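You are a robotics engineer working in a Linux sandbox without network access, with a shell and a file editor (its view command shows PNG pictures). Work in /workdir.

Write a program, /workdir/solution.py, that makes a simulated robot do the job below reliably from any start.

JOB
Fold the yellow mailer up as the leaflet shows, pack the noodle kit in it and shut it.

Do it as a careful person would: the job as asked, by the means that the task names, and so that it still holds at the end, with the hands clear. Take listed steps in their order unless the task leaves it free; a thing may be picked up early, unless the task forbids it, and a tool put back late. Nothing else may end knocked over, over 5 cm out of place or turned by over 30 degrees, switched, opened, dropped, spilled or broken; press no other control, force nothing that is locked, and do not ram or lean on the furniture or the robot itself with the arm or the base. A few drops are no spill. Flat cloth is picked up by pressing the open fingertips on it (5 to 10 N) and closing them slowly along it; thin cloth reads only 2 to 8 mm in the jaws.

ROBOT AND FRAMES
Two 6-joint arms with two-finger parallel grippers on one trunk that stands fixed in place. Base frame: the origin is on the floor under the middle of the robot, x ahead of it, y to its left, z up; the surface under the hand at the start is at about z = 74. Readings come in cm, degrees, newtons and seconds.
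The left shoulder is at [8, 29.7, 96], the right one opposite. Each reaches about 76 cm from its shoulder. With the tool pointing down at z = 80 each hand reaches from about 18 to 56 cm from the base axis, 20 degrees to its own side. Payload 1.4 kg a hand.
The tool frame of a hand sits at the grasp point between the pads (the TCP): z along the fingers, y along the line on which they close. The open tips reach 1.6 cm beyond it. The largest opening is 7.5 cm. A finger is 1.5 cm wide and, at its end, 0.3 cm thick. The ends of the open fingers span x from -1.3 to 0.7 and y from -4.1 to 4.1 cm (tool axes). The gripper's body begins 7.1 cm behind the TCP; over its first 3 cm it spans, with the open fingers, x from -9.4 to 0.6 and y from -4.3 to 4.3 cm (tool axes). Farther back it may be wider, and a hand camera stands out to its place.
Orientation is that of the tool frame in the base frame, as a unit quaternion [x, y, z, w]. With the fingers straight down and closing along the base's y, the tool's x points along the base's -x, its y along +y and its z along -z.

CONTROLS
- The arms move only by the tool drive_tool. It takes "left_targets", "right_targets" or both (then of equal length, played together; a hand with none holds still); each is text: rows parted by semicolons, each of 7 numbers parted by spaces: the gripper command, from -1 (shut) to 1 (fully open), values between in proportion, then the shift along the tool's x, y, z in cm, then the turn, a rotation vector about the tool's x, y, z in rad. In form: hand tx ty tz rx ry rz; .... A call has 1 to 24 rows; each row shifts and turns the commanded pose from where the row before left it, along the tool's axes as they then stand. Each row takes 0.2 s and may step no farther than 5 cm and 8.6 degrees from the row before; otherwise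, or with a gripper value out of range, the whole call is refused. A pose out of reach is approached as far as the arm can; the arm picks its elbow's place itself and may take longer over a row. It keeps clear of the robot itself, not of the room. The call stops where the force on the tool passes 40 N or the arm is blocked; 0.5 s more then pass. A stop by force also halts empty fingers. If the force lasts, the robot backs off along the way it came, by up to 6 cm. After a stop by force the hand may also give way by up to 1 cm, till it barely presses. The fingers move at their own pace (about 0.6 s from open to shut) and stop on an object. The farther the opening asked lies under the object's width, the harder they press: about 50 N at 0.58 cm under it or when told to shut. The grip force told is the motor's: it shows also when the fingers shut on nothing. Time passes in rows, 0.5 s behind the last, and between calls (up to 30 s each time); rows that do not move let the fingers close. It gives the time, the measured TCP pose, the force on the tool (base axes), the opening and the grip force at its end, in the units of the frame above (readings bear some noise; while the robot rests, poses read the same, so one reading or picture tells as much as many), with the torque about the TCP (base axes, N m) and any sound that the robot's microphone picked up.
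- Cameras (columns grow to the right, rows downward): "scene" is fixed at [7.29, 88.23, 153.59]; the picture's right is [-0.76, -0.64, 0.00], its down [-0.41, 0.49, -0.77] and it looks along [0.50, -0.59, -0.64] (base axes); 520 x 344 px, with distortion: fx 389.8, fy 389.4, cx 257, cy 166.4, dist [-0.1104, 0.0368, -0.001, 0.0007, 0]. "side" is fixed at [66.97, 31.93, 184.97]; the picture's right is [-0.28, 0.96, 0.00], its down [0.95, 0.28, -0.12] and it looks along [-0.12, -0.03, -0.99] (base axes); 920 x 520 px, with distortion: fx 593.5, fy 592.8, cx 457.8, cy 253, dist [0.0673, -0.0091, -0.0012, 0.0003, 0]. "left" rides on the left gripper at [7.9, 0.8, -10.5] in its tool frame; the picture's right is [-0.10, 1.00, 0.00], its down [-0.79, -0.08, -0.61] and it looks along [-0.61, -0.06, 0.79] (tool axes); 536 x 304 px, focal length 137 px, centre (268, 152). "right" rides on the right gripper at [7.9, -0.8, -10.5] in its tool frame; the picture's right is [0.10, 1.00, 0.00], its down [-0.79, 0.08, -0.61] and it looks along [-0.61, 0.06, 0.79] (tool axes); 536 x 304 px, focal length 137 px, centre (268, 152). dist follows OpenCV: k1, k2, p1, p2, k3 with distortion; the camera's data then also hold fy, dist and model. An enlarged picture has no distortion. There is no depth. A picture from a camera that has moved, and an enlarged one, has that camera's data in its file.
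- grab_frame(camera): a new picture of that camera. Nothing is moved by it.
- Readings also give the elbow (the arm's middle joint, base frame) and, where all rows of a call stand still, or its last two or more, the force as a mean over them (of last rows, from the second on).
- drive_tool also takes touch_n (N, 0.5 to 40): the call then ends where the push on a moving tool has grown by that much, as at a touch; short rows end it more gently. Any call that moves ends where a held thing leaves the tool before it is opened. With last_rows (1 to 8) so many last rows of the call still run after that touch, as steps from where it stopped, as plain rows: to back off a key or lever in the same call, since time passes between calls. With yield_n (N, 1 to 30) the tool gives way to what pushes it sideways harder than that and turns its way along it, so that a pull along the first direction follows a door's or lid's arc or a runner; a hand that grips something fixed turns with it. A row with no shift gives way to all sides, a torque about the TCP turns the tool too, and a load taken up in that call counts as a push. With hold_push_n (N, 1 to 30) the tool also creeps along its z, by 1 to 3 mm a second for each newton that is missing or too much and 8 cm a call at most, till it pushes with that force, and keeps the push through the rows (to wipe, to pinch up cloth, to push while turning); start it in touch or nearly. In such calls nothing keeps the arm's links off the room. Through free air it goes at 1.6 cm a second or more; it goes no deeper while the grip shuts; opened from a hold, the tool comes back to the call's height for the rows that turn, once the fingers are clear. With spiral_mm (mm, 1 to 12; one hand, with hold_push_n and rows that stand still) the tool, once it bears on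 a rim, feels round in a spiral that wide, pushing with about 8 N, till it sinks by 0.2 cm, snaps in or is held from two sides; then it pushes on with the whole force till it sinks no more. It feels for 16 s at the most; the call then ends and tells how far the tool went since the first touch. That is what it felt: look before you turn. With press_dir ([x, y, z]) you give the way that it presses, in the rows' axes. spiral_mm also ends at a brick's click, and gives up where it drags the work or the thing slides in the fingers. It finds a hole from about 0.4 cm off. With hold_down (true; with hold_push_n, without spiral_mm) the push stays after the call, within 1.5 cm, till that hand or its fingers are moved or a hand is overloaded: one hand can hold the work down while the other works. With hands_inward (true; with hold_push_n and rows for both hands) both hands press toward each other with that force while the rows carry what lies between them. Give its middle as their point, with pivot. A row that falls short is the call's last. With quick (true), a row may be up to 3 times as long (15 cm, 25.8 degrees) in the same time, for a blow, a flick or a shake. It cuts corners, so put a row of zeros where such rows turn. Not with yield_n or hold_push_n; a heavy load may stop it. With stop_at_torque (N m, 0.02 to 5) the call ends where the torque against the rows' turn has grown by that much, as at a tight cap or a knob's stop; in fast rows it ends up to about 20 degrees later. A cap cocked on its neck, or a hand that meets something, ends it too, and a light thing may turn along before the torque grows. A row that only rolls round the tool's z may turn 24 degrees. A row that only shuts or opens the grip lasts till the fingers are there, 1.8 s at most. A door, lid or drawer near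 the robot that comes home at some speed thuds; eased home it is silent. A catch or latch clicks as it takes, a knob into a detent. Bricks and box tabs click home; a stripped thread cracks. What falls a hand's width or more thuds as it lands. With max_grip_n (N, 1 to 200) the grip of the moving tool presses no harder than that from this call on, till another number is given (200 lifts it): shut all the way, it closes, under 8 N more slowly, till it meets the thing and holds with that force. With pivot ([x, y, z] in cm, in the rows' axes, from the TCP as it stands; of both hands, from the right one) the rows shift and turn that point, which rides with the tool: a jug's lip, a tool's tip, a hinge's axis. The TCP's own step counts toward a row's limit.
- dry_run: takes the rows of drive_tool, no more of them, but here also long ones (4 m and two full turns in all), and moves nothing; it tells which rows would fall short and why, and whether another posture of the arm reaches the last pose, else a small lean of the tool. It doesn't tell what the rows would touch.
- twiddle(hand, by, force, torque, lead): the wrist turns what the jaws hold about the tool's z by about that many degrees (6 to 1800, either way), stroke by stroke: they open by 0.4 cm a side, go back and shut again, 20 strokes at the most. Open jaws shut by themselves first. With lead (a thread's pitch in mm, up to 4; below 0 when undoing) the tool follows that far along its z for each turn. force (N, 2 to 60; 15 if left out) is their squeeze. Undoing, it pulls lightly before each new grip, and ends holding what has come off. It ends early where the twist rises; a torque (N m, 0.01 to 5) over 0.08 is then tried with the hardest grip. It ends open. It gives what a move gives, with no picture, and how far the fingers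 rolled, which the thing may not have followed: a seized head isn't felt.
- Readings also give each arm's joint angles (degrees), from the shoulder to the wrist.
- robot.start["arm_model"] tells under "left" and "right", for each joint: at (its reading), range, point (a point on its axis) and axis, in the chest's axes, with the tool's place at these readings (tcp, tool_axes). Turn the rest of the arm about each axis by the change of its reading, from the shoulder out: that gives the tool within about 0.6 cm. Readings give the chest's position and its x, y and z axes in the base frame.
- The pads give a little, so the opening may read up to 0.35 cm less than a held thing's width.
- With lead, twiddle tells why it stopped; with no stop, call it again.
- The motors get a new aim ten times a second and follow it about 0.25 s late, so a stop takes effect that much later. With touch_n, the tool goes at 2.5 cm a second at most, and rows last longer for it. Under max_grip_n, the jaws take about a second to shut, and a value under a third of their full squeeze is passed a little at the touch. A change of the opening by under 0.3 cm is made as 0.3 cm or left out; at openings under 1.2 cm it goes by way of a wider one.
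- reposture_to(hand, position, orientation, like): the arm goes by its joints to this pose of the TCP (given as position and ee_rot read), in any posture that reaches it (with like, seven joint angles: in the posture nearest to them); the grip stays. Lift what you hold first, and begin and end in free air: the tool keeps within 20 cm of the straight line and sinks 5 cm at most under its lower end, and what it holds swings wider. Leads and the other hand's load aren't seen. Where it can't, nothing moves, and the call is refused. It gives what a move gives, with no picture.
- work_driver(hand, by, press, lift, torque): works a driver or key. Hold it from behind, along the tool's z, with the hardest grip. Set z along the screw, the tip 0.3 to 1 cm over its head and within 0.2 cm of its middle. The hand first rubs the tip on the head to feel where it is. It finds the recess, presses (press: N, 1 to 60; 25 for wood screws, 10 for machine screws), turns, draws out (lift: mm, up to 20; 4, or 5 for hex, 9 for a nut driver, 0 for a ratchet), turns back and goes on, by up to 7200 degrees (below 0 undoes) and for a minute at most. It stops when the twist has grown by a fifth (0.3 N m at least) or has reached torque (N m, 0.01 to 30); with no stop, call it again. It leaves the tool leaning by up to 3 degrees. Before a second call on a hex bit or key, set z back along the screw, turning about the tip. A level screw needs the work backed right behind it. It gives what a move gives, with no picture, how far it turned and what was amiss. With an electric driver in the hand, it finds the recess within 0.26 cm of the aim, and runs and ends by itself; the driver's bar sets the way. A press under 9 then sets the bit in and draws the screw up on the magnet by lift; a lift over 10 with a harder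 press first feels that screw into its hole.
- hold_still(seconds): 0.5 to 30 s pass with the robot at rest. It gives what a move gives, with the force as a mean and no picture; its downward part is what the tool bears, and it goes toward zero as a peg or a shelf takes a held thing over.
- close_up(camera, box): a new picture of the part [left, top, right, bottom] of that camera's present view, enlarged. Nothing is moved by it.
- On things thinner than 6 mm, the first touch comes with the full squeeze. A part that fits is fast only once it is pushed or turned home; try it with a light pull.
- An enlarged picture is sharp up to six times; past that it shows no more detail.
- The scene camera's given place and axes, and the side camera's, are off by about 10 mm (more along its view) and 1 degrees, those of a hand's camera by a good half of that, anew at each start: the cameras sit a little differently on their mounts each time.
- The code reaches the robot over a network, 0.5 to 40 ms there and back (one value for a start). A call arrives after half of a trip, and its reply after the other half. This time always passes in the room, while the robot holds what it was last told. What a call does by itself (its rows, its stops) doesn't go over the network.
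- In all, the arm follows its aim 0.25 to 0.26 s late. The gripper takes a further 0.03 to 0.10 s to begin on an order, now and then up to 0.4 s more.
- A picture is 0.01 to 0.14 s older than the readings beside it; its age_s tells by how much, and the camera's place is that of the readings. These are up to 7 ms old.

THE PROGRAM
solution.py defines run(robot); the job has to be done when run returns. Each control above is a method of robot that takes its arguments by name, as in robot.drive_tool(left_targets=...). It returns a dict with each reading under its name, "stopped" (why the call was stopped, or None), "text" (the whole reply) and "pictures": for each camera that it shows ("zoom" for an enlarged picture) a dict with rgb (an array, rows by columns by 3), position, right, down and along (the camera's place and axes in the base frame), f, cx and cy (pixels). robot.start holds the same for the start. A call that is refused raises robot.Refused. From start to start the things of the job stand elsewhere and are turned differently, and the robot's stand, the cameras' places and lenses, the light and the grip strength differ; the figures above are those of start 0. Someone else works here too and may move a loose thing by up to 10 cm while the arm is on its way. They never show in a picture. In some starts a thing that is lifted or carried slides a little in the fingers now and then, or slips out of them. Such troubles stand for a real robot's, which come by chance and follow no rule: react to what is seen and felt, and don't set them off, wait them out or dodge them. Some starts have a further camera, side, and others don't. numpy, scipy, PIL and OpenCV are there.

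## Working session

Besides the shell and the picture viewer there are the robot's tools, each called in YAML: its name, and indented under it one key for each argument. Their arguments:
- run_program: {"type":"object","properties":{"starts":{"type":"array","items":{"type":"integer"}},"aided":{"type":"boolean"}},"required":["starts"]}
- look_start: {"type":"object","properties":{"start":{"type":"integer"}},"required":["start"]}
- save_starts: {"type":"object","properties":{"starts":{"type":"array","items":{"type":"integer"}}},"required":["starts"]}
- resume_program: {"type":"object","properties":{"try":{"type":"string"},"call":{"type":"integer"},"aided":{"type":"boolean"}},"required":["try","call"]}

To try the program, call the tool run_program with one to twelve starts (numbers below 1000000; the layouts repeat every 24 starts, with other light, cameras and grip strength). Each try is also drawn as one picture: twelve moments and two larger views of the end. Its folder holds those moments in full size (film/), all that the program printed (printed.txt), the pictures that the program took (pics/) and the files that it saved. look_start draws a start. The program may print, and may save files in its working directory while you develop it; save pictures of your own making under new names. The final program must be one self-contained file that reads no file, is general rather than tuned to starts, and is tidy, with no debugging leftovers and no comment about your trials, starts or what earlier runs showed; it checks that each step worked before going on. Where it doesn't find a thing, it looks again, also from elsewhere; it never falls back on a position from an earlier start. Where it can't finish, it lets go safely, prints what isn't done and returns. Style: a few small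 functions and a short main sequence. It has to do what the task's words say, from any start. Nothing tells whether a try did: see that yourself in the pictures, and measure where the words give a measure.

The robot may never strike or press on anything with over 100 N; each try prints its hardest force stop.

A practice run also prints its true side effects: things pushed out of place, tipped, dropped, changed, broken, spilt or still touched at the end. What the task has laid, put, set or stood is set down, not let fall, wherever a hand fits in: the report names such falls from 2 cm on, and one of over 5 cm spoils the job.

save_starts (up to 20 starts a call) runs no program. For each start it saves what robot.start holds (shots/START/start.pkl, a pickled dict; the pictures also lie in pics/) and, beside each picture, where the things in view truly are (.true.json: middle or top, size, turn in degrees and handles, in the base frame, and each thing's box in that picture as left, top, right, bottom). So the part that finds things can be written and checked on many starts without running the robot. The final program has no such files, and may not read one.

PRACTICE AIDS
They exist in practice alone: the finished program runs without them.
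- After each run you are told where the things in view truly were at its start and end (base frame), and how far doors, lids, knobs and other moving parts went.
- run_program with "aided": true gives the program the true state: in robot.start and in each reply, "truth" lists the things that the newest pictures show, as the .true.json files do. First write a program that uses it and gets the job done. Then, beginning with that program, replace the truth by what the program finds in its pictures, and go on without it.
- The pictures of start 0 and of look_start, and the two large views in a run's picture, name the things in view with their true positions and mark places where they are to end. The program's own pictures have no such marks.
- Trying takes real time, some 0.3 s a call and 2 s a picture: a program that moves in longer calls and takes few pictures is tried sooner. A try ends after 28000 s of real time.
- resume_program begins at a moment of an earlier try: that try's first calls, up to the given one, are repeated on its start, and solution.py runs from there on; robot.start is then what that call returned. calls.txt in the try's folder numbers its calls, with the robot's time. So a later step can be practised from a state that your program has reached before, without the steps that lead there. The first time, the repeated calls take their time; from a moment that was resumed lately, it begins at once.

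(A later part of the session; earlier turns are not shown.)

```bash
cd /workdir; for s in 9 10 11; do echo "##### $s"; awk '/== left wing/{p=1} p' runs/140_start$s/log.txt | grep -v '!slack' | cut -c1-175 | head -48; done
```

```text
##### 9
== left wing @601 t=1131
#604 tuck pinched: Lwi=89  | r(1.4 6.9 21.9) lag(-0.6 -0.3 -1.0) F(-1 2 3) w0.14
#607 tuck over: M(46.1 0.4 -94 1) ba=87 li=-8 tu=99  | r(1.6 7.1 19.0) lag(-0.5 -0.4 -1.9) F(1 -1 4) w0.16
#612 LOOK 1.05 (44.3 0.1 -94) err(0.1 0.1 -0.1) LFea=100/90? Lri=94/88 RBea=94/90? RFea=95/90? tu=64/58
== tuck @612 t=1163
#615 (np.float64(0.588726272837907), 100, 3.5, 0, 0.7): M(44.2 0.0 -94 0) ba=91 li=2 tu=86  | r(1.9 5.4 19.9) lag(-0.6 -0.2 -0.8) F(1 1 2) w4.06
#617 (20, 110, 3.5, 0): li=16 tu=102  | r(1.8 1.5 17.6) lag(-0.4 -0.2 -0.9) F(0 1 2) w3.48
#619 (40, 116, 3.5, 0): li=34 tu=111  | r(1.4 -0.9 14.6) lag(-0.1 -0.1 -1.1) F(-0 1 3) w4.12
#621 (55, 120, 3.5, 8): M(44.8 0.2 -95 0) li=51  | r(1.6 -2.6 11.9) lag(0.1 -0.0 -0.9) F(-0 0 3) w4.44
#623 (66, 120, 3.5, 14): M(45.3 0.2 -95 0) li=62 tu=108  | r(1.5 -3.3 10.1) lag(0.2 -0.1 -0.9) F(0 -1 2) w4.78
#625 (73, 115, 3, 15): li=66 tu=103  | r(1.4 -3.8 9.4) lag(0.3 -0.2 -1.1) F(0 0 3) w5.10
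#627 press 8.8: tu=64  | r(1.4 -4.6 10.0) lag(0.3 -0.9 -1.2) F(0 -1 0) w7.46
#629 press 8.5:  | r(1.5 -4.7 9.6) lag(0.3 -0.8 -1.1) F(1 -1 1) w7.44
#631 press 8.2: li=69  | r(1.5 -4.7 9.4) lag(0.3 -0.7 -1.2) F(1 0 1) w7.46
#633 press 7.9: li=71 tu=63  | r(1.5 -4.8 9.2) lag(0.3 -0.6 -1.3) F(-0 1 1) w7.46
#635 press 7.6: li=74  | r(1.5 -4.9 8.8) lag(0.2 -0.5 -1.2) F(-1 0 2) w7.46
#637 press 7.3: li=76  | r(1.5 -5.0 8.5) lag(0.2 -0.5 -1.2) F(1 -1 1) w7.46
#639 press 7.0: li=78  | r(1.6 -5.0 8.2) lag(0.2 -0.4 -1.2) F(0 -0 1) w7.46
#641 press 6.7: li=81  | r(1.6 -5.0 7.9) lag(0.2 -0.4 -1.2) F(1 -1 3) w7.44
#643 press 6.4: li=84  | r(1.6 -5.1 7.4) lag(0.1 -0.4 -1.0) F(-0 -0 1) w7.44
#645 press 6.1: li=86  | r(1.6 -5.1 7.2) lag(0.1 -0.4 -1.1) F(-1 -0 1) w7.44
#647 press 5.8: li=87 tu=58  | r(1.6 -5.2 6.9) lag(0.2 -0.3 -1.1) F(1 -2 3) w7.44
#653 LOOK 1.09 (45.5 0.4 -95) err(0.1 0.2 0.3) LFea=100/90? Lri=94/88 li=56/57 RBea=94/90? RFea=95/90?
#656 (50, 100, 3.5, 0, 0.7): li=59  | r(1.6 -2.0 13.1) lag(-0.3 0.1 -1.0) F(0 -1 0) w5.96
#658 (55, 120, 3.5, 8): M(46.9 0.3 -92 0) li=68  | r(1.7 -3.7 11.7) lag(-0.3 0.1 -0.7) F(0 -1 -1) w4.48
#660 (66, 120, 3.5, 14): li=77  | r(1.6 -4.3 9.8) lag(-0.2 0.3 -0.6) F(-0 0 0) w4.88
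#662 (73, 115, 3, 15): li=79  | r(1.4 -4.6 9.1) lag(-0.1 0.1 -0.8) F(-2 2 -0) w5.20
#664 press 8.8: li=68  | r(1.3 -5.4 9.9) lag(0.0 -0.6 -1.1) F(0 -2 -0) w7.50
#666 press 8.5: li=70  | r(1.4 -5.4 9.7) lag(-0.1 -0.5 -1.2) F(-1 0 1) w7.50
#668 press 8.2: li=72  | r(1.3 -5.6 9.4) lag(-0.0 -0.4 -1.2) F(-1 1 1) w7.50
#670 press 7.9: li=74  | r(1.3 -5.6 9.0) lag(-0.0 -0.3 -1.1) F(-0 1 1) w7.50
#672 press 7.6: li=76  | r(1.3 -5.7 8.7) lag(-0.1 -0.3 -1.1) F(0 0 1) w7.50
#674 press 7.3: li=79  | r(1.3 -5.7 8.3) lag(-0.1 -0.3 -1.0) F(-0 -1 1) w7.50
#676 press 7.0:  | r(1.3 -5.7 8.1) lag(-0.1 -0.3 -1.1) F(1 0 2) w7.50
#678 press 6.7: li=83  | r(1.3 -5.7 7.8) lag(-0.0 -0.3 -1.1) F(1 -1 0) w7.50
#680 press 6.4: li=84  | r(1.3 -5.7 7.5) lag(-0.0 -0.2 -1.1) F(1 1 1) w7.50
#682 press 6.1: li=86  | r(1.3 -5.7 7.2) lag(-0.0 -0.2 -1.1) F(1 0 1) w7.50
#684 press 5.8:  | r(1.3 -5.7 7.0) lag(-0.1 -0.3 -1.2) F(1 -1 4) w7.48
#690 LOOK 1.21 (47.1 0.5 -92) err(0.1 0.1 0.2) fr=97/91 LFea=100/90? Lri=94/88 RBea=94/90? RFea=94/90?
#693 (50, 100, 3.5, 0, 0.7): li=59  | r(1.8 -2.0 13.1) lag(-0.4 0.0 -1.0) F(1 -2 1) w6.00
#695 (55, 120, 3.5, 8): M(48.3 0.4 -90 0) li=68  | r(1.7 -3.6 11.7) lag(-0.3 0.2 -0.7) F(1 -0 1) w4.82
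#697 (66, 120, 3.5, 14): M(48.5 0.5 -89 0) li=76  | r(1.6 -4.3 9.8) lag(-0.3 0.3 -0.7) F(-0 -0 -0) w4.94
#699 (73, 115, 3, 15): M(48.6 0.5 -90 0) li=79  | r(1.6 -4.6 9.1) lag(-0.2 0.1 -0.9) F(0 1 1) w5.24
#701 press 8.8: li=68  | r(1.5 -5.5 9.9) lag(-0.1 -0.5 -1.1) F(0 -1 1) w7.48
#703 press 8.5: li=70  | r(1.5 -5.5 9.6) lag(-0.2 -0.4 -1.1) F(-0 0 1) w7.48
#705 press 8.2: li=72  | r(1.5 -5.7 9.3) lag(-0.1 -0.3 -1.1) F(1 -0 1) w7.48
#707 press 7.9: li=74  | r(1.5 -5.7 9.0) lag(-0.2 -0.3 -1.1) F(0 0 1) w7.48
#709 press 7.6: li=76  | r(1.6 -5.7 8.7) lag(-0.2 -0.3 -1.1) F(0 0 1) w7.48
##### 10
== left wing @639 t=1179
#642 tuck pinched: Lwi=90  | r(1.2 6.2 20.8) lag(-0.2 0.6 0.1) F(-1 0 0) w0.14
#645 tuck over: M(41.7 -0.1 -91 4) ba=87 li=-9 tu=104  | r(1.3 9.5 18.6) lag(-0.1 0.5 -1.5) F(1 -0 4) w0.14
#650 LOOK 1.06 (41.7 -0.1 -92) err(0.2 -0.1 -0.7) Lri=83/88 RFea=86/90? Rri=82/88 tu=63/60
== tuck @650 t=1211
#653 (np.float64(-0.864445783403724), 100, 3.5, 0, 0.7): M(41.5 0.0 -91 0) ba=91 li=2 tu=96  | r(1.8 5.0 19.1) lag(-0.2 0.6 0.0) F(-1 2 2) w4.30
#655 (20, 110, 3.5, 0): li=21 tu=105  | r(1.7 1.0 16.7) lag(-0.0 0.4 -0.0) F(-1 1 2) w3.60
#657 (40, 116, 3.5, 0): li=43  | r(1.7 -1.6 13.5) lag(-0.1 0.7 0.1) F(1 -2 1) w4.24
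#659 (55, 120, 3.5, 8): M(42.0 0.1 -91 0) li=60 tu=101  | r(1.7 -3.1 10.9) lag(0.0 0.7 0.2) F(0 -1 1) w4.33
#661 (66, 120, 3.5, 14): M(42.6 0.2 -89 0) li=72 tu=87  | r(1.7 -4.2 8.9) lag(-0.0 0.7 0.3) F(-1 0 1) w4.74
#663 (73, 115, 3, 15): li=76 tu=79  | r(1.7 -4.5 8.1) lag(0.0 0.6 0.2) F(0 0 1) w5.15
#665 press 8.8: li=73 tu=62  | r(1.5 -5.1 8.9) lag(0.1 -0.3 -0.1) F(-1 1 1) w7.50
#667 press 8.5:  | r(1.5 -5.1 8.7) lag(0.1 -0.3 -0.2) F(-0 1 1) w7.50
#669 press 8.2: li=76  | r(1.5 -5.2 8.4) lag(0.1 -0.1 -0.2) F(-1 0 1) w7.50
#671 press 7.9: li=79  | r(1.5 -5.4 8.1) lag(0.1 -0.0 -0.2) F(1 1 1) w7.50
#673 press 7.6: li=81  | r(1.5 -5.3 7.8) lag(0.1 -0.0 -0.2) F(-1 0 2) w7.50
#675 press 7.3: li=84  | r(1.6 -5.4 7.4) lag(0.0 0.0 -0.1) F(-1 1 2) w7.50
#677 press 7.0:  | r(1.6 -5.4 7.2) lag(-0.0 0.0 -0.2) F(0 0 1) w7.50
#679 press 6.7: li=87 tu=59  | r(1.6 -5.4 6.9) lag(0.0 0.0 -0.2) F(-0 0 3) w7.50
#681 press 6.4: tu=57  | r(1.6 -5.4 6.7) lag(-0.0 0.1 -0.3) F(1 -0 5) w7.49
#683 press 6.1: tu=52  | r(1.5 -5.5 6.6) lag(0.1 0.1 -0.5) F(4 -4 11) w7.47
#689 LOOK 1.03 (42.8 0.1 -89) err(0.2 -0.1 0.1) Lri=83/87 li=57/57 Rri=82/88 tu=48/50
#692 (50, 100, 3.5, 0, 0.7): li=60 tu=62  | r(1.7 -2.6 12.2) lag(-0.1 0.7 -0.1) F(-0 -0 1) w6.01
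#694 (55, 120, 3.5, 8): M(42.9 0.2 -88 0) li=73  | r(1.7 -3.1 10.8) lag(-0.1 0.8 0.2) F(-1 1 -0) w4.83
#696 (66, 120, 3.5, 14): M(43.1 0.3 -87 0) li=82  | r(1.6 -3.6 8.9) lag(-0.1 0.8 0.2) F(-1 1 -0) w4.94
#698 (73, 115, 3, 15): li=84  | r(1.7 -4.0 8.2) lag(-0.1 0.7 0.1) F(-1 1 1) w5.24
#700 press 8.8: li=73  | r(1.6 -4.8 8.8) lag(-0.1 0.1 -0.0) F(1 -1 0) w7.50
#702 press 8.5: li=75  | r(1.5 -4.9 8.6) lag(-0.0 0.2 -0.1) F(0 -0 1) w7.50
#704 press 8.2: li=78  | r(1.6 -5.0 8.2) lag(-0.1 0.2 -0.0) F(0 -2 1) w7.50
#706 press 7.9: li=80  | r(1.6 -5.0 8.0) lag(-0.1 0.3 -0.1) F(-0 -0 1) w7.50
#708 press 7.6: li=82  | r(1.6 -5.1 7.6) lag(-0.1 0.3 0.0) F(-0 -0 1) w7.50
#710 press 7.3: li=84  | r(1.6 -5.1 7.3) lag(-0.1 0.3 -0.0) F(0 -0 2) w7.50
#712 press 7.0: li=86  | r(1.6 -5.1 7.1) lag(-0.1 0.3 -0.1) F(-0 -1 1) w7.50
#714 press 6.7: tu=58  | r(1.6 -5.1 6.8) lag(-0.1 0.3 -0.1) F(1 -1 4) w7.49
#716 press 6.4: li=88 tu=56  | r(1.6 -5.2 6.7) lag(-0.1 0.4 -0.3) F(2 -2 7) w7.48
#718 press 6.1: M(43.6 0.7 -87 0) tu=53  | r(1.6 -5.2 6.6) lag(0.3 -0.1 -0.5) F(1 -1 8) w7.49
#720 press 5.8: tu=51  | r(1.5 -5.2 6.5) lag(0.3 -0.1 -0.7) F(3 -3 11) w7.47
#726 LOOK 1.11 (43.8 0.6 -87) err(0.2 -0.1 -0.4) Lri=83/87 Rri=82/88
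#729 (50, 100, 3.5, 0, 0.7): li=60 tu=61  | r(1.7 -2.7 12.2) lag(-0.1 0.9 -0.1) F(1 -1 -1) w6.00
#731 (55, 120, 3.5, 8): M(43.9 0.7 -86 0) li=72  | r(1.5 -3.0 10.9) lag(-0.0 0.8 0.1) F(0 0 0) w4.83
#733 (66, 120, 3.5, 14): li=82  | r(1.5 -3.6 9.0) lag(-0.0 0.9 0.2) F(-1 0 1) w4.94
#735 (73, 115, 3, 15): li=85  | r(1.5 -3.8 8.2) lag(-0.0 0.6 0.1) F(1 -1 1) w5.25
#737 press 8.8: li=73  | r(1.5 -4.6 8.8) lag(-0.1 0.0 0.0) F(-1 -1 0) w7.50
#739 press 8.5:  | r(1.5 -4.7 8.6) lag(-0.1 0.1 -0.1) F(-0 0 1) w7.49
#741 press 8.2: li=77  | r(1.5 -4.8 8.3) lag(-0.0 0.2 -0.1) F(0 0 1) w7.49
#743 press 7.9: li=80  | r(1.5 -5.0 7.9) lag(-0.0 0.3 -0.0) F(1 -1 1) w7.49
#745 press 7.6: li=82  | r(1.6 -4.9 7.5) lag(-0.1 0.3 0.1) F(1 -0 0) w7.49
#747 press 7.3: li=84  | r(1.5 -5.0 7.3) lag(-0.1 0.3 0.0) F(-1 0 1) w7.49
##### 11
== left wing @602 t=1119
#605 tuck pinched: M(42.6 0.1 -92 0) Lwi=88 tu=2  | r(1.0 6.2 21.3) lag(0.1 0.2 -0.3) F(0 1 1) w0.15
#608 tuck over: M(42.6 0.3 -92 9) ba=87 li=-8 tu=106  | r(1.2 9.7 18.5) lag(0.0 -0.0 -1.4) F(1 -1 3) w0.15
#613 LOOK 1.05 (42.3 0.2 -92) err(-0.1 -0.1 -0.4) RFea=84/90? tu=66/63
== tuck @613 t=1151
#616 (np.float64(-0.6649247139053361), 100, 3.5, 0, 0.7): M(42.4 0.3 -92 0) ba=91 li=2 tu=92  | r(1.7 5.2 19.5) lag(-0.0 0.1 -0.3) F(-1 2 2) w4.10
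#618 (20, 110, 3.5, 0): li=17 tu=107  | r(1.5 1.2 17.1) lag(0.1 -0.0 -0.4) F(-1 1 3) w3.52
#620 (40, 116, 3.5, 0): li=36 tu=112  | r(1.5 -1.2 14.0) lag(0.1 0.0 -0.5) F(-0 -1 2) w4.22
#622 (55, 120, 3.5, 8): li=50 tu=121  | r(1.5 -2.2 11.5) lag(0.1 0.1 -0.5) F(-1 -0 2) w4.40
#624 (66, 120, 3.5, 14): li=60 tu=125  | r(1.4 -2.5 9.6) lag(0.2 -0.1 -0.5) F(-0 -0 2) w4.78
#626 (73, 115, 3, 15): li=66 tu=120  | r(1.4 -2.9 8.8) lag(0.2 -0.1 -0.5) F(0 -0 1) w5.25
#628 press 8.8: li=64 tu=79  | r(1.4 -3.9 9.4) lag(0.2 -0.7 -0.6) F(0 -0 1) w7.50
#630 press 8.5: li=67 tu=74  | r(1.5 -4.0 9.1) lag(0.2 -0.5 -0.6) F(0 1 1) w7.50
#632 press 8.2: li=70 tu=70  | r(1.4 -4.1 8.8) lag(0.2 -0.4 -0.6) F(0 0 2) w7.50
#634 press 7.9: li=72  | r(1.5 -4.2 8.5) lag(0.1 -0.4 -0.6) F(-1 1 1) w7.50
#636 press 7.6: li=76  | r(1.5 -4.3 8.2) lag(0.1 -0.3 -0.6) F(-1 1 2) w7.50
#638 press 7.3: li=78  | r(1.5 -4.4 7.8) lag(0.1 -0.2 -0.5) F(-1 1 2) w7.50
#640 press 7.0: li=81  | r(1.5 -4.4 7.5) lag(0.1 -0.2 -0.5) F(-2 1 1) w7.50
#642 press 6.7: li=83  | r(1.5 -4.4 7.3) lag(0.1 -0.1 -0.6) F(-1 -0 2) w7.50
#644 press 6.4: li=86 tu=67  | r(1.5 -4.5 7.0) lag(0.1 -0.1 -0.6) F(-0 -1 3) w7.50
#646 press 6.1: li=87 tu=63  | r(1.5 -4.4 6.7) lag(0.1 -0.1 -0.6) F(1 -1 4) w7.50
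#648 press 5.8: tu=60  | r(1.5 -4.5 6.7) lag(0.1 -0.1 -0.9) F(2 -3 10) w7.47
#654 LOOK 1.02 (42.5 0.2 -92) err(0.0 -0.1 -0.0) li=56/57 RFea=85/90? tu=59/58
#657 (50, 100, 3.5, 0, 0.7): li=60 tu=62  | r(1.8 -2.5 12.6) lag(-0.2 0.4 -0.5) F(1 -1 1) w6.05
#659 (55, 120, 3.5, 8): M(43.3 0.3 -92 0) li=70  | r(1.8 -3.4 11.4) lag(-0.1 0.5 -0.3) F(-1 1 0) w4.85
#661 (66, 120, 3.5, 14): M(43.5 0.3 -91 0) li=80  | r(1.8 -4.0 9.4) lag(-0.2 0.5 -0.2) F(0 1 0) w4.95
#663 (73, 115, 3, 15): li=84  | r(1.7 -4.2 8.6) lag(-0.1 0.3 -0.4) F(-1 1 1) w4.95
#665 press 8.8: li=69  | r(1.6 -5.1 9.4) lag(-0.0 -0.3 -0.6) F(1 -2 0) w7.50
#667 press 8.5: li=71  | r(1.5 -5.3 9.1) lag(-0.0 -0.1 -0.6) F(-0 1 1) w7.50
#669 press 8.2: li=73  | r(1.5 -5.3 8.8) lag(-0.1 -0.1 -0.6) F(-1 0 0) w7.50
#671 press 7.9: li=77  | r(1.6 -5.3 8.4) lag(-0.1 -0.1 -0.5) F(1 -2 0) w7.50
#673 press 7.6: li=78  | r(1.6 -5.4 8.2) lag(-0.1 -0.0 -0.6) F(0 -0 2) w7.50
#675 press 7.3: li=80  | r(1.6 -5.4 7.9) lag(-0.1 0.0 -0.6) F(-0 -0 1) w7.50
#677 press 7.0: li=82  | r(1.6 -5.5 7.6) lag(-0.1 0.1 -0.6) F(-1 0 1) w7.50
#679 press 6.7: li=85  | r(1.6 -5.5 7.2) lag(-0.1 0.0 -0.5) F(0 -0 1) w7.50
#681 press 6.4: li=87  | r(1.6 -5.5 7.0) lag(-0.1 0.0 -0.6) F(-0 -1 0) w7.50
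#683 press 6.1:  | r(1.6 -5.5 6.8) lag(-0.1 0.1 -0.7) F(1 -1 5) w7.50
#685 press 5.8: tu=58  | r(1.7 -5.5 6.7) lag(-0.1 0.1 -0.9) F(3 -3 10) w7.47
#691 LOOK 1.01 (43.6 0.1 -91) err(-0.0 -0.2 -0.5)
#694 (50, 100, 3.5, 0, 0.7): li=60 tu=62  | r(1.8 -2.6 12.6) lag(-0.2 0.5 -0.5) F(-0 -1 1) w6.00
#696 (55, 120, 3.5, 8): M(44.5 0.2 -89 0) li=70  | r(1.6 -3.6 11.3) lag(-0.1 0.5 -0.3) F(-1 2 -0) w4.53
#698 (66, 120, 3.5, 14): li=80  | r(1.4 -4.0 9.4) lag(-0.0 0.5 -0.2) F(-1 1 1) w4.92
#700 (73, 115, 3, 15): li=84  | r(1.4 -4.2 8.6) lag(-0.0 0.3 -0.3) F(-0 1 1) w5.22
#702 press 8.8: li=70  | r(1.4 -5.3 9.3) lag(-0.1 -0.1 -0.5) F(1 -1 1) w7.50
#704 press 8.5: li=72  | r(1.4 -5.3 9.1) lag(-0.1 -0.1 -0.6) F(0 -0 1) w7.50
#706 press 8.2: li=74  | r(1.5 -5.4 8.8) lag(-0.2 -0.0 -0.6) F(1 -1 1) w7.50
#708 press 7.9: li=76  | r(1.5 -5.4 8.5) lag(-0.2 0.0 -0.6) F(-1 0 2) w7.50
#710 press 7.6: li=78  | r(1.5 -5.4 8.2) lag(-0.2 0.0 -0.6) F(-1 1 1) w7.50
```

```bash
cd /workdir; for s in 1 3; do echo "##### $s"; awk '/== left wing/{p=1} p' runs/140_start$s/log.txt | cut -c1-175 | head -28; done; echo; echo '#### 6'; awk '/== left side/{p=1} p' runs/140_start6/log.txt | cut -c1-175 | head -50
```

```text
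##### 1
== left wing @510 t=964
  !slack #511 right 0/4 1 [ 29.  52.  34.  79. -24. -55.] [49. -2. 95.]
#513 tuck pinched: Lwi=88 tu=-2  | r(1.6 6.5 20.9) lag(-0.3 0.3 -0.0) F(-1 1 0) w0.13
#516 tuck over: M(42.0 0.2 -93 7) ba=87 li=-7 tu=105  | r(1.6 9.9 18.6) lag(-0.3 0.2 -1.5) F(1 -1 3) w0.13
#521 LOOK 0.94 (41.9 0.1 -93) err(0.0 -0.1 -0.1) LBea=85/90? LFea=84/90? Lri=93/88 RFea=84/90? Rli=98/92 Rwi=92/82 tu=64/61
== tuck @521 t=998
#524 (np.float64(-0.938942120352293), 100, 3.5, 0, 0.7): M(41.9 0.2 -93 0) ba=91 li=2 tu=95  | r(2.0 5.0 19.3) lag(-0.4 0.5 -0.1) F(2 -1 0) w4.29
#526 (20, 110, 3.5, 0): li=20 tu=105  | r(1.9 1.0 16.9) lag(-0.3 0.3 -0.2) F(0 1 2) w3.46
#528 (40, 116, 3.5, 0): Rli=84 Rri=96 Rwi=86 li=34 tu=116  | r(1.5 -0.8 14.0) lag(0.1 -0.3 -0.5) F(-0 1 2) w4.12
#530 (55, 120, 3.5, 8): Rwi=88 li=55 tu=111  | r(1.7 -2.6 11.2) lag(-0.1 0.5 -0.2) F(0 -0 1) w4.45
#532 (66, 120, 3.5, 14): li=67  | r(1.7 -3.1 9.3) lag(-0.1 0.6 -0.1) F(0 -0 2) w4.79
#534 (73, 115, 3, 15): M(42.3 0.2 -92 0) li=71 tu=102  | r(1.6 -3.7 8.6) lag(-0.0 0.4 -0.3) F(-1 -0 2) w5.19
#536 press 8.8:  | r(1.7 -4.6 9.1) lag(-0.1 -0.2 -0.3) F(2 -2 1) w7.49
#538 press 8.5: li=73  | r(1.7 -4.7 8.8) lag(-0.2 -0.1 -0.3) F(0 0 2) w7.49
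#540 press 8.2: li=75 tu=100  | r(1.7 -4.8 8.5) lag(-0.2 -0.0 -0.3) F(1 0 3) w7.49
#542 press 7.9: li=77  | r(1.7 -4.8 8.2) lag(-0.2 0.0 -0.3) F(-0 -0 2) w7.49
#544 press 7.6: li=80 tu=98  | r(1.7 -4.9 7.9) lag(-0.2 0.2 -0.3) F(-2 -1 2) w7.49
#546 press 7.3: li=82 tu=96  | r(1.7 -5.0 7.6) lag(-0.2 0.2 -0.3) F(0 0 2) w7.49
#548 press 7.0: li=84  | r(1.8 -4.9 7.3) lag(-0.2 0.2 -0.3) F(-1 0 2) w7.49
#550 press 6.7: li=87 tu=93  | r(1.7 -5.0 7.0) lag(-0.2 0.2 -0.3) F(1 -1 2) w7.49
#552 press 6.4: li=89 tu=91  | r(1.7 -5.0 6.7) lag(-0.2 0.2 -0.3) F(1 -0 2) w7.49
#554 press 6.1: Lwi=89 li=91 tu=89  | r(1.7 -5.0 6.5) lag(-0.1 0.3 -0.4) F(1 -1 3) w7.49
#556 press 5.8:  | r(1.7 -4.9 6.3) lag(-0.2 0.1 -0.5) F(2 -3 10) w7.47
#562 LOOK 0.98 (42.4 0.1 -92) err(0.1 -0.2 -0.4) LBea=85/90? LFea=83/90? Lri=94/88 li=88/92 RFea=83/90? Rli=98/84 Rri=91/95 Rwi=92/89 tu=87/88
== shut @562 t=1045
##### 3
== left wing @563 t=1066
  !slack #564 right 0/4 -7 [ 30.  56.  26.  83. -24. -56.] [49. -1. 95.]
#566 tuck pinched: Lwi=87 tu=-2  | r(0.8 6.4 20.5) lag(-0.1 0.1 0.4) F(-1 2 -0) w0.14
#569 tuck over: M(42.4 -0.1 -91 7) ba=87 li=-8 tu=106  | r(0.9 10.2 18.5) lag(-0.1 -0.4 -1.4) F(1 0 4) w0.14
#574 LOOK 1.00 (42.0 0.3 -91) err(-0.2 0.3 -0.3) LBea=84/90? LFea=85/90? Lli=102/92 RBea=82/90? tu=60/62
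== tuck @574 t=1098
#577 (np.float64(1.4791517078460648), 100, 3.5, 0, 0.7): M(42.2 0.0 -91 0) ba=91 li=1 tu=98  | r(1.3 4.8 18.9) lag(-0.0 -0.1 0.1) F(-0 1 2) w4.11
#579 (20, 110, 3.5, 0): li=19 tu=108  | r(0.9 1.2 16.7) lag(0.3 -0.1 -0.0) F(1 2 3) w3.54
#581 (40, 116, 3.5, 0): li=39 tu=113  | r(0.9 -1.4 13.6) lag(0.2 0.1 -0.1) F(1 -1 2) w3.91
#583 (55, 120, 3.5, 8): li=54 tu=117  | r(1.0 -2.4 11.1) lag(0.1 -0.1 -0.0) F(-2 1 2) w4.45
#585 (66, 120, 3.5, 14): M(43.1 0.0 -90 0) li=67 tu=110  | r(1.0 -3.4 9.2) lag(0.1 -0.2 0.0) F(1 -0 2) w4.79
#587 (73, 115, 3, 15): li=71 tu=104  | r(0.9 -3.8 8.5) lag(0.2 -0.2 -0.2) F(0 0 2) w5.13
#589 press 8.8: li=69 tu=102  | r(1.0 -4.5 9.0) lag(0.0 -0.9 -0.2) F(1 -2 3) w7.51
#591 press 8.5: li=72  | r(0.9 -4.6 8.7) lag(0.1 -0.8 -0.2) F(0 -1 1) w7.51
#593 press 8.2: li=74 tu=101  | r(0.9 -4.7 8.4) lag(0.1 -0.7 -0.2) F(-0 0 2) w7.51
#595 press 7.9: Lwi=89 li=77  | r(0.9 -4.8 8.1) lag(0.1 -0.6 -0.2) F(0 -0 2) w7.51
#597 press 7.6: li=79 tu=98  | r(0.9 -4.9 7.8) lag(0.1 -0.5 -0.2) F(-0 0 1) w7.51
#599 press 7.3: li=82 tu=96  | r(1.0 -4.9 7.4) lag(0.0 -0.5 -0.1) F(0 -0 2) w7.51
#601 press 7.0: li=85 tu=94  | r(1.0 -4.9 7.1) lag(0.0 -0.5 -0.1) F(0 0 2) w7.51
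#603 press 6.7: li=87 tu=92  | r(1.0 -4.9 6.8) lag(0.0 -0.5 -0.1) F(0 0 2) w7.51
#605 press 6.4: li=90 tu=90  | r(1.0 -5.0 6.5) lag(0.0 -0.4 -0.1) F(-0 -0 2) w7.51
#607 press 6.1: Rwi=89  | r(1.0 -5.0 6.3) lag(0.0 -0.4 -0.2) F(2 -0 7) w7.48
#609 press 5.8: li=92 tu=88  | r(1.0 -4.9 6.2) lag(0.1 -0.5 -0.4) F(4 -3 13) w7.48
#615 LOOK 0.95 (42.8 0.3 -90) err(-0.2 0.3 -0.2) LBea=84/90? Lli=102/92 Lsi=95/90 li=91/92 RBea=82/90? tu=88/88
== shut @615 t=1147

#### 6
== left side @430 t=819
#436 LOOK 1.00 (42.0 0.5 -89) err(0.1 0.3 -0.5) ba=85/90 LFea=85/90 li=6/-0
#439 wing held:  | r(13.1 6.6 13.6) lag(-0.1 -0.1 -0.1) F(-1 2 1) w0.15
#441 wing back: M(41.9 0.2 -89 1) Rwi=-18 fr=91  | r(12.9 7.3 13.8) lag(-0.0 0.0 -0.3) F(-1 -4 0) w0.15
#443 stood: M(41.9 0.2 -89 0) Rwi=-4  | r(17.3 7.2 18.0) lag(0.1 0.0 -0.4) F(-0 -2 -1) w4.05
#450 swept: Rsi=84  | r(11.4 -2.1 5.4) lag(-0.2 -0.0 -0.3) F(2 1 -0)
#459 shut: RBea=90 Rli=118 Rri=62 Rsi=90 li=-1  | r(10.4 -2.0 3.1) lag(-0.1 -0.2 -0.6) F(-2 2 7) w0.57
#463 down 0.3: Rli=116 Rri=64  | r(10.4 -1.9 3.2) lag(-0.0 -0.0 -0.4) F(-1 1 2) w0.66
#465 down 0.6: Rli=110 Rri=70  | r(10.4 -1.9 3.1) lag(-0.0 -0.0 -0.5) F(-2 0 6) w0.66
#467 down 0.8:  | r(10.5 -1.9 3.0) lag(-0.1 -0.0 -0.7) F(-0 -0 7) w0.66
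#469 down 1.0: Rli=94 Rri=86  | r(10.4 -1.9 2.8) lag(-0.1 -0.0 -0.7) F(-2 -1 9) w0.75
#471 down 1.1:  | r(10.4 -1.9 2.5) lag(0.0 -0.0 -0.5) F(1 -1 4) w0.66
#473 down 1.2: Rli=92  | r(10.4 -1.9 2.5) lag(-0.0 -0.1 -0.6) F(-1 0 8) w0.87
#475 down 1.3: Rli=94  | r(10.4 -2.0 2.2) lag(0.2 -0.0 -0.4) F(0 -1 3) w0.63
#477 down 1.5:  | r(10.4 -1.9 2.2) lag(-0.0 -0.1 -0.6) F(-0 -2 5) w0.66
#483 LOOK 1.15 (42.1 0.3 -89) err(-0.0 0.0 0.2) LFea=85/90? Lsi=85/90 li=4/-2 RBea=92/90 Rli=90/93 Rri=85/86 Rsi=89/90 Rwi=0/-4
#489 LOOK 1.26 (42.1 0.3 -89) err(0.0 0.1 0.3) ba=85/90 LFea=85/90? Lsi=85/90 li=5/-1 Rwi=0/-4
#492 wing held: Rwi=-1 li=0  | r(13.3 6.7 13.8) lag(-0.2 -0.0 -0.3) F(0 2 1) w0.15
#494 wing back: Rwi=-18  | r(13.1 7.6 13.8) lag(-0.2 -0.1 -0.3) F(-0 -2 -1) w0.15
#496 stood: Rwi=-5  | r(17.6 7.3 18.1) lag(-0.2 0.0 -0.4) F(1 1 0) w4.05
#503 swept:  | r(11.6 -2.1 5.5) lag(-0.2 0.1 -0.4) F(0 1 -2)
#512 shut: M(42.2 0.2 -89 0) Rli=113 Rri=68 li=-1  | r(10.4 -2.2 3.0) lag(-0.2 0.1 -0.5) F(-2 1 4) w0.60
#516 down 0.3:  | r(10.5 -2.2 3.0) lag(-0.0 0.0 -0.3) F(-1 -1 -2) w0.66
#518 down 0.6:  | r(10.4 -2.2 2.9) lag(-0.0 0.1 -0.5) F(-0 -2 2) w0.66
#520 down 0.8: Rli=110 Rri=70  | r(10.5 -2.2 2.9) lag(-0.0 0.0 -0.7) F(-0 -2 6) w0.66
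#522 down 1.0: Rli=96 Rri=84  | r(10.4 -2.2 2.8) lag(-0.0 0.0 -0.8) F(-1 -1 8) w0.78
#524 down 1.1: Rri=86  | r(10.4 -2.2 2.4) lag(0.1 0.1 -0.5) F(0 -1 3) w0.66
#526 down 1.2: Rli=94  | r(10.4 -2.2 2.4) lag(-0.0 0.0 -0.6) F(-1 0 5) w0.87
#528 down 1.3:  | r(10.3 -2.2 2.2) lag(0.2 0.1 -0.5) F(1 -1 1) w0.63
#530 down 1.5:  | r(10.4 -2.1 2.2) lag(-0.0 -0.0 -0.7) F(0 -1 11) w0.66
#536 LOOK 1.18 (42.2 0.2 -89) err(-0.0 0.1 0.4) ba=86/90 LFea=85/90? Lsi=85/90 li=5/-1 RFea=85/90 Rwi=0/-5
#542 LOOK 1.23 (42.0 0.3 -89) err(0.0 0.1 -0.1) ba=85/90 LFea=85/90? Lsi=84/90 li=6/-1 RFea=84/90? Rwi=0/-5
#545 wing held: Rwi=-1  | r(13.3 6.6 13.7) lag(-0.1 -0.0 -0.2) F(0 0 -1) w0.15
#547 wing back: Rwi=-18 li=0  | r(13.2 7.4 13.7) lag(-0.1 -0.0 -0.2) F(-0 -1 0) w0.15
#549 stood: Rwi=-6  | r(17.7 7.2 17.9) lag(-0.1 0.0 -0.3) F(0 -2 0) w4.05
#556 swept:  | r(11.7 -2.1 5.4) lag(-0.3 0.1 -0.3) F(0 -0 -1)
#565 shut: Rli=111 Rri=69 li=-2  | r(10.5 -2.3 3.0) lag(-0.1 0.1 -0.5) F(-3 1 2) w0.60
#569 down 0.3:  | r(10.4 -2.2 3.0) lag(-0.0 0.1 -0.3) F(-2 0 -1) w0.66
#571 down 0.6:  | r(10.4 -2.2 2.9) lag(-0.0 0.1 -0.6) F(-2 0 5) w0.66
#573 down 0.8: Rli=105 Rri=76  | r(10.4 -2.3 2.8) lag(-0.0 0.1 -0.6) F(-1 -1 8) w0.69
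#575 down 1.0: Rli=98 Rri=81  | r(10.4 -2.3 2.7) lag(-0.0 0.1 -0.8) F(-1 -1 8) w0.81
#577 down 1.1: Rli=96 Rri=85  | r(10.4 -2.2 2.4) lag(0.0 0.0 -0.5) F(-1 -0 4) w0.63
#579 down 1.2:  | r(10.3 -2.2 2.4) lag(0.0 0.1 -0.6) F(-1 -1 5) w0.90
#581 down 1.3:  | r(10.4 -2.2 2.2) lag(0.1 0.1 -0.6) F(-0 -0 -0) w0.63
#583 down 1.5:  | r(10.4 -2.2 2.1) lag(-0.0 0.0 -0.7) F(-0 -2 6) w0.66
#589 LOOK 1.21 (42.2 0.3 -89) err(0.1 0.1 0.4) ba=85/90 LFea=85/90? li=6/-2 RFea=83/90 Rli=90/95 Rri=90/84 Rwi=0/-6
#595 LOOK 1.26 (42.3 0.3 -88) err(-0.0 0.1 -0.2) ba=84/90 LFea=85/90? li=7/-1 RFea=83/90? Rli=90/95 Rri=90/84 Rwi=0/-6
#598 wing held: M(42.3 0.1 -88 0) Rwi=-1  | r(13.2 6.5 13.7) lag(-0.1 -0.0 -0.2) F(0 0 -0) w0.15
  !slack #598 right 2/6 0 [   9.   57.   46.   88.  -45. -105.] [ 50. -13.  88.]
#600 wing back: M(42.3 0.1 -88 1) Rwi=-18  | r(13.1 7.4 13.8) lag(-0.1 -0.1 -0.3) F(0 -2 0) w0.15
```

```bash
cd /workdir; for d in runs/140_* runs/136_*; do echo "## $d"; grep -E ' shut:|down [01]|heard' $d/log.txt | cut -c1-120 | sed 's/lag([^)]*)//' | awk '{printf "%s\n",$0}' | head -22; done | cut -c1-110 | head -150
```

```text
## runs/140_start1
#379 shut: M(42.2 -1.1 -92 0) LBea=90 Lli=108 Lri=73 Lsi=90  | l(-10.5 -2.4 2.9)  F(6 1 7) w0.63
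#383 down 0.3:  | l(-10.3 -2.4 2.9)  F(1 -2 5) w0.61
#385 down 0.6:  | l(-10.3 -2.5 2.8)  F(-0 -0 9) w0.61
#387 down 0.8:  | l(-10.3 -2.5 2.8)  F(-0 -0 15) w0.61
  !#388  heard: click, click
#389 down 1.0: Lli=92 Lri=88 fr=89  | l(-10.3 -2.4 2.4)  F(-2 -3 10) w0.65
#425 shut: RBea=90 Rli=105 Rri=75 Rsi=90  | r(10.6 -2.0 2.8)  F(-3 0 7) w0.61
#429 down 0.3: Rli=103 Rri=78  | r(10.6 -2.0 2.8)  F(-1 0 4) w0.68
#431 down 0.6: Rli=97 Rri=83  | r(10.6 -2.0 2.6)  F(-1 -1 8) w0.68
  !#432  heard: click, click
#433 down 0.8: Rli=92 Rri=88  | r(10.6 -2.0 2.5)  F(0 -1 9) w0.68
## runs/140_start10
#495 shut: M(41.6 -0.3 -90 0) Lli=113 Lri=67 Lsi=90  | l(-10.4 -1.9 2.6)  F(3 1 6) w0.60
#499 down 0.3: Lli=105 Lri=75  | l(-10.3 -2.0 2.4)  F(1 -1 6) w0.67
#501 down 0.6: Lli=92 Lri=88  | l(-10.3 -2.0 2.3)  F(-0 -1 11) w0.67
  !#502  heard: click, click
#503 down 0.8:  | l(-10.3 -1.9 2.0)  F(-1 -2 10) w0.68
#538 shut: M(41.6 -0.1 -90 0) Rli=112 Rri=68 Rsi=90  | r(10.5 -1.8 2.8)  F(-2 1 8) w0.60
#542 down 0.3: Rli=109 Rri=71  | r(10.5 -1.7 2.8)  F(-2 -1 5) w0.68
#544 down 0.6: Rli=95 Rri=86  | r(10.5 -1.7 2.6)  F(1 -1 8) w0.70
  !#545  heard: click, click
#546 down 0.8: Rli=92 Rri=88  | r(10.5 -1.7 2.5)  F(0 -3 10) w0.70
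## runs/140_start11
#467 shut: Lli=104 Lri=76 Lsi=90  | l(-10.4 -1.7 2.7)  F(4 2 6) w0.60
#471 down 0.3: Lli=102 Lri=78  | l(-10.4 -1.7 2.7)  F(1 -2 5) w0.68
  !#472  heard: click, click
#473 down 0.6: Lli=92 Lri=88  | l(-10.4 -1.7 2.5)  F(-0 -2 8) w0.68
#509 shut: Rli=115 Rri=65 Rsi=90 li=-1  | r(10.5 -2.1 3.0)  F(-3 2 6) w0.60
#513 down 0.3:  | r(10.5 -2.1 3.0)  F(-1 0 0) w0.65
#515 down 0.6: Rli=109 Rri=71  | r(10.5 -2.1 2.9)  F(-0 -0 5) w0.65
#517 down 0.8: Rli=102 Rri=78  | r(10.5 -2.1 2.8)  F(-1 -1 7) w0.68
#519 down 1.0: Rli=93 Rri=87  | r(10.4 -2.1 2.7)  F(-1 -1 8) w0.75
#521 down 1.1:  | r(10.5 -2.1 2.4)  F(1 -1 3) w0.65
#523 down 1.2:  | r(10.4 -2.0 2.2)  F(-2 0 6) w0.80
  !#524  heard: click, click
#525 down 1.3:  | r(10.4 -2.1 2.1)  F(0 -1 1) w0.65
## runs/140_start12
#433 shut: Lli=106 Lri=74 Lsi=90  | l(-10.4 -1.9 2.7)  F(4 1 4) w0.59
#437 down 0.3:  | l(-10.3 -2.0 2.7)  F(0 -0 5) w0.65
#439 down 0.6: Lli=99 Lri=81  | l(-10.3 -2.0 2.6)  F(0 -2 8) w0.65
  !#440  heard: click, click
#441 down 0.8: Lli=92 Lri=88  | l(-10.3 -2.0 2.4)  F(-1 -1 10) w0.65
#477 shut: Rli=105 Rri=75 Rsi=90  | r(10.4 -2.0 2.7)  F(-3 -0 7) w0.59
#481 down 0.3: Rli=99 Rri=81  | r(10.3 -2.0 2.6)  F(-1 -0 7) w0.65
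  !#482  heard: click, click
#483 down 0.6: Rli=92 Rri=89  | r(10.3 -2.0 2.5)  F(-0 -2 10) w0.68
## runs/140_start3
#434 shut: M(42.2 -0.1 -91 0) Lli=114 Lri=66 Lsi=90 ba=88  | l(-10.7 -2.2 2.7)  F(3 0 7) w0.58
#438 down 0.3: Lli=108 Lri=72  | l(-10.7 -2.2 2.6)  F(2 -1 7) w0.65
#440 down 0.6: Lli=93 Lri=87  | l(-10.7 -2.2 2.5)  F(2 -1 10) w0.68
  !#441  heard: click, click
#442 down 0.8:  | l(-10.7 -2.2 2.4)  F(-1 -3 12) w0.65
#478 shut: Rli=113 Rri=67 Rsi=90  | r(10.4 -2.1 2.7)  F(-3 2 8) w0.58
#482 down 0.3: Rli=104 Rri=76 li=-1  | r(10.4 -2.1 2.6)  F(-1 -1 7) w0.65
#484 down 0.6: Rli=98 Rri=83  | r(10.4 -2.1 2.5)  F(-1 -2 10) w0.65
  !#485  heard: click, click
#486 down 0.8: Rli=92 Rri=88  | r(10.4 -2.1 2.4)  F(-1 -2 12) w0.68
## runs/140_start6
#415 shut: Lli=113 Lri=67 Lsi=90  | l(-10.7 -1.8 2.9)  F(2 1 9) w0.60
#419 down 0.3: Lli=110 Lri=70  | l(-10.6 -1.8 2.9)  F(-1 -2 4) w0.63
#421 down 0.6: Lli=98 Lri=82  | l(-10.6 -1.8 2.8)  F(0 -2 9) w0.66
  !#422  heard: click, click
#423 down 0.8: Lli=92 Lri=88  | l(-10.6 -1.8 2.6)  F(-1 -2 11) w0.66
#459 shut: RBea=90 Rli=118 Rri=62 Rsi=90 li=-1  | r(10.4 -2.0 3.1)  F(-2 2 7) w0.57
#463 down 0.3: Rli=116 Rri=64  | r(10.4 -1.9 3.2)  F(-1 1 2) w0.66
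#465 down 0.6: Rli=110 Rri=70  | r(10.4 -1.9 3.1)  F(-2 0 6) w0.66
#467 down 0.8:  | r(10.5 -1.9 3.0)  F(-0 -0 7) w0.66
#469 down 1.0: Rli=94 Rri=86  | r(10.4 -1.9 2.8)  F(-2 -1 9) w0.75
#471 down 1.1:  | r(10.4 -1.9 2.5)  F(1 -1 4) w0.66
#473 down 1.2: Rli=92  | r(10.4 -1.9 2.5)  F(-1 0 8) w0.87
#475 down 1.3: Rli=94  | r(10.4 -2.0 2.2)  F(0 -1 3) w0.63
#477 down 1.5:  | r(10.4 -1.9 2.2)  F(-0 -2 5) w0.66
#512 shut: M(42.2 0.2 -89 0) Rli=113 Rri=68 li=-1  | r(10.4 -2.2 3.0)  F(-2 1 4) w0.60
#516 down 0.3:  | r(10.5 -2.2 3.0)  F(-1 -1 -2) w0.66
#518 down 0.6:  | r(10.4 -2.2 2.9)  F(-0 -2 2) w0.66
#520 down 0.8: Rli=110 Rri=70  | r(10.5 -2.2 2.9)  F(-0 -2 6) w0.66
#522 down 1.0: Rli=96 Rri=84  | r(10.4 -2.2 2.8)  F(-1 -1 8) w0.78
#524 down 1.1: Rri=86  | r(10.4 -2.2 2.4)  F(0 -1 3) w0.66
#526 down 1.2: Rli=94  | r(10.4 -2.2 2.4)  F(-1 0 5) w0.87
#528 down 1.3:  | r(10.3 -2.2 2.2)  F(1 -1 1) w0.63
## runs/140_start8
#424 shut: M(42.2 -0.2 -91 0) LFea=90 Lli=114 Lri=66 Lsi=90  | l(-10.5 -2.0 3.1)  F(3 1 9) w0.59
#428 down 0.3:  | l(-10.5 -2.0 3.1)  F(-0 0 2) w0.66
#430 down 0.6: Lli=106 Lri=74  | l(-10.5 -2.0 3.0)  F(1 -1 7) w0.70
#432 down 0.8: Lli=96 Lri=84  | l(-10.5 -2.0 2.9)  F(-0 -2 8) w0.70
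  !#433  heard: click, click
#434 down 1.0: Lli=92 Lri=88  | l(-10.5 -2.0 2.7)  F(-2 -1 7) w0.66
#469 shut: M(42.5 0.5 -87 0) RBea=90 Rli=111 Rri=69 Rsi=90 fr=90  | r(10.4 -2.4 2.7)  F(-3 -0 9) w0.59
#473 down 0.3: Rli=101 Rri=80  | r(10.3 -2.4 2.6)  F(1 -2 6) w0.66
  !#474  heard: click, click
#475 down 0.6: Rli=92 Rri=89  | r(10.3 -2.4 2.4)  F(2 -2 11) w0.66
## runs/140_start9
#469 shut: M(42.5 -0.6 -91 0) LBea=90 LFea=90 Lli=109 Lri=71 Lsi=90  | l(-10.7 -2.0 3.1)  F(2 1 7) w0
#473 down 0.3:  | l(-10.6 -2.1 3.1)  F(0 0 2) w0.64
#475 down 0.6: Lli=106 Lri=74  | l(-10.6 -2.1 3.1)  F(0 -1 5) w0.64
#477 down 0.8: Lli=99 Lri=82  | l(-10.6 -2.1 3.0)  F(-1 -3 8) w0.64
  !#478  heard: click, click
#479 down 1.0: Lli=92 Lri=88  | l(-10.5 -2.1 2.8)  F(-2 -4 9) w0.66
#515 shut: M(42.3 0.2 -89 0) RBea=90 RFea=90 Rli=104 Rri=76 Rsi=90 li=-0  | r(10.5 -1.9 3.1)  F(-2 1 8
#519 down 0.3:  | r(10.5 -1.8 3.2)  F(-1 0 1) w0.80
#521 down 0.6:  | r(10.5 -1.9 3.2)  F(-0 -0 5) w0.80
#523 down 0.8: Rli=94 Rri=85  | r(10.5 -1.9 3.0)  F(0 -3 8) w0.80
  !#524  heard: click, click
#525 down 1.0: Rli=91 Rri=88  | r(10.4 -1.9 2.9)  F(-0 -3 10) w0.92
## runs/136_start0
#506 shut: LBea=90 Lli=112 Lri=68 Lsi=90  | l(-10.6 -2.1 2.8)  F(2 1 9) w0.59
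#510 down 0.3: Lli=106 Lri=74  | l(-10.6 -2.1 2.7)  F(0 1 7) w0.70
#512 down 0.6: Lli=95 Lri=85  | l(-10.6 -2.1 2.6)  F(2 -2 9) w0.70
  !#513  heard: click, click
#514 down 0.8: Lli=92 Lri=88  | l(-10.6 -2.1 2.4)  F(0 -3 9) w0.70
#549 shut: M(42.1 0.1 -90 0) Rli=108 Rri=72 Rsi=90  | r(10.5 -2.5 2.6)  F(-3 1 6) w0.59
#553 down 0.3: Rli=102 Rri=79  | r(10.5 -2.5 2.6)  F(-1 -1 5) w0.67
  !#554  heard: click, click
#555 down 0.6: Rli=92 Rri=88  | r(10.5 -2.5 2.3)  F(-0 -1 9) w0.67
  !#661  heard: thud
  !#666  heard: thud
## runs/136_start2
#400 shut: Lli=104 Lri=76 Lsi=90  | l(-10.5 -1.7 3.0)  F(2 1 10) w0.60
#404 down 0.3: Lli=101 Lri=80  | l(-10.5 -1.6 3.0)  F(2 1 6) w0.64
#406 down 0.6: Lli=95 Lri=85  | l(-10.5 -1.6 3.0)  F(1 -1 7) w0.64
  !#407  heard: click, click
#408 down 0.8: Lli=92 Lri=88  | l(-10.5 -1.6 2.9)  F(-1 -3 10) w0.64
#444 shut: RFea=90 Rli=105 Rri=75 Rsi=90  | r(10.5 -1.8 2.9)  F(-1 -1 8) w0.64
#448 down 0.3:  | r(10.6 -1.8 2.9)  F(-3 0 8) w0.64
#450 down 0.6:  | r(10.6 -1.9 2.8)  F(-2 -0 11) w0.64
#452 down 0.8:  | r(10.6 -1.9 2.8)  F(-2 -1 14) w0.64
#454 down 1.0:  | r(10.6 -1.9 2.8)  F(-4 -1 20) w0.72
#456 down 1.1: Rli=100 Rri=80  | r(10.6 -1.8 2.7)  F(2 -5 21) w0.60
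#458 down 1.2:  | r(10.5 -1.8 2.7)  F(-3 -3 22) w0.80
  !#459  heard: click, click
#460 down 1.3: Rli=93 Rri=88  | r(10.6 -1.8 2.6)  F(2 -4 19) w0.60
## runs/136_start4
#434 shut: Lli=110 Lri=70 Lsi=90  | l(-10.6 -1.6 2.9)  F(2 -1 6) w0.59
#438 down 0.3: Lli=109 Lri=72  | l(-10.5 -1.7 2.8)  F(-0 -1 3) w0.63
#440 down 0.6: Lli=96 Lri=84  | l(-10.5 -1.7 2.7)  F(-0 -2 8) w0.65
#442 down 0.8: Lli=92 Lri=88  | l(-10.6 -1.7 2.5)  F(-1 -1 10) w0.66
  !#443  heard: click, click
#444 down 1.0:  | l(-10.5 -1.6 2.3)  F(-1 -3 8) w0.65
#480 shut: Rli=104 Rri=76 Rsi=90  | r(10.4 -2.1 2.6)  F(-2 2 3) w0.60
#484 down 0.3:  | r(10.4 -2.1 2.6)  F(-0 -2 4) w0.66
#486 down 0.6: Rli=94 Rri=87  | r(10.4 -2.1 2.4)  F(-1 -1 9) w0.67
  !#487  heard: click, click
#488 down 0.8: Rli=92 Rri=88  | r(10.4 -2.1 2.3)  F(-0 -1 8) w0.66
## runs/136_start7
```

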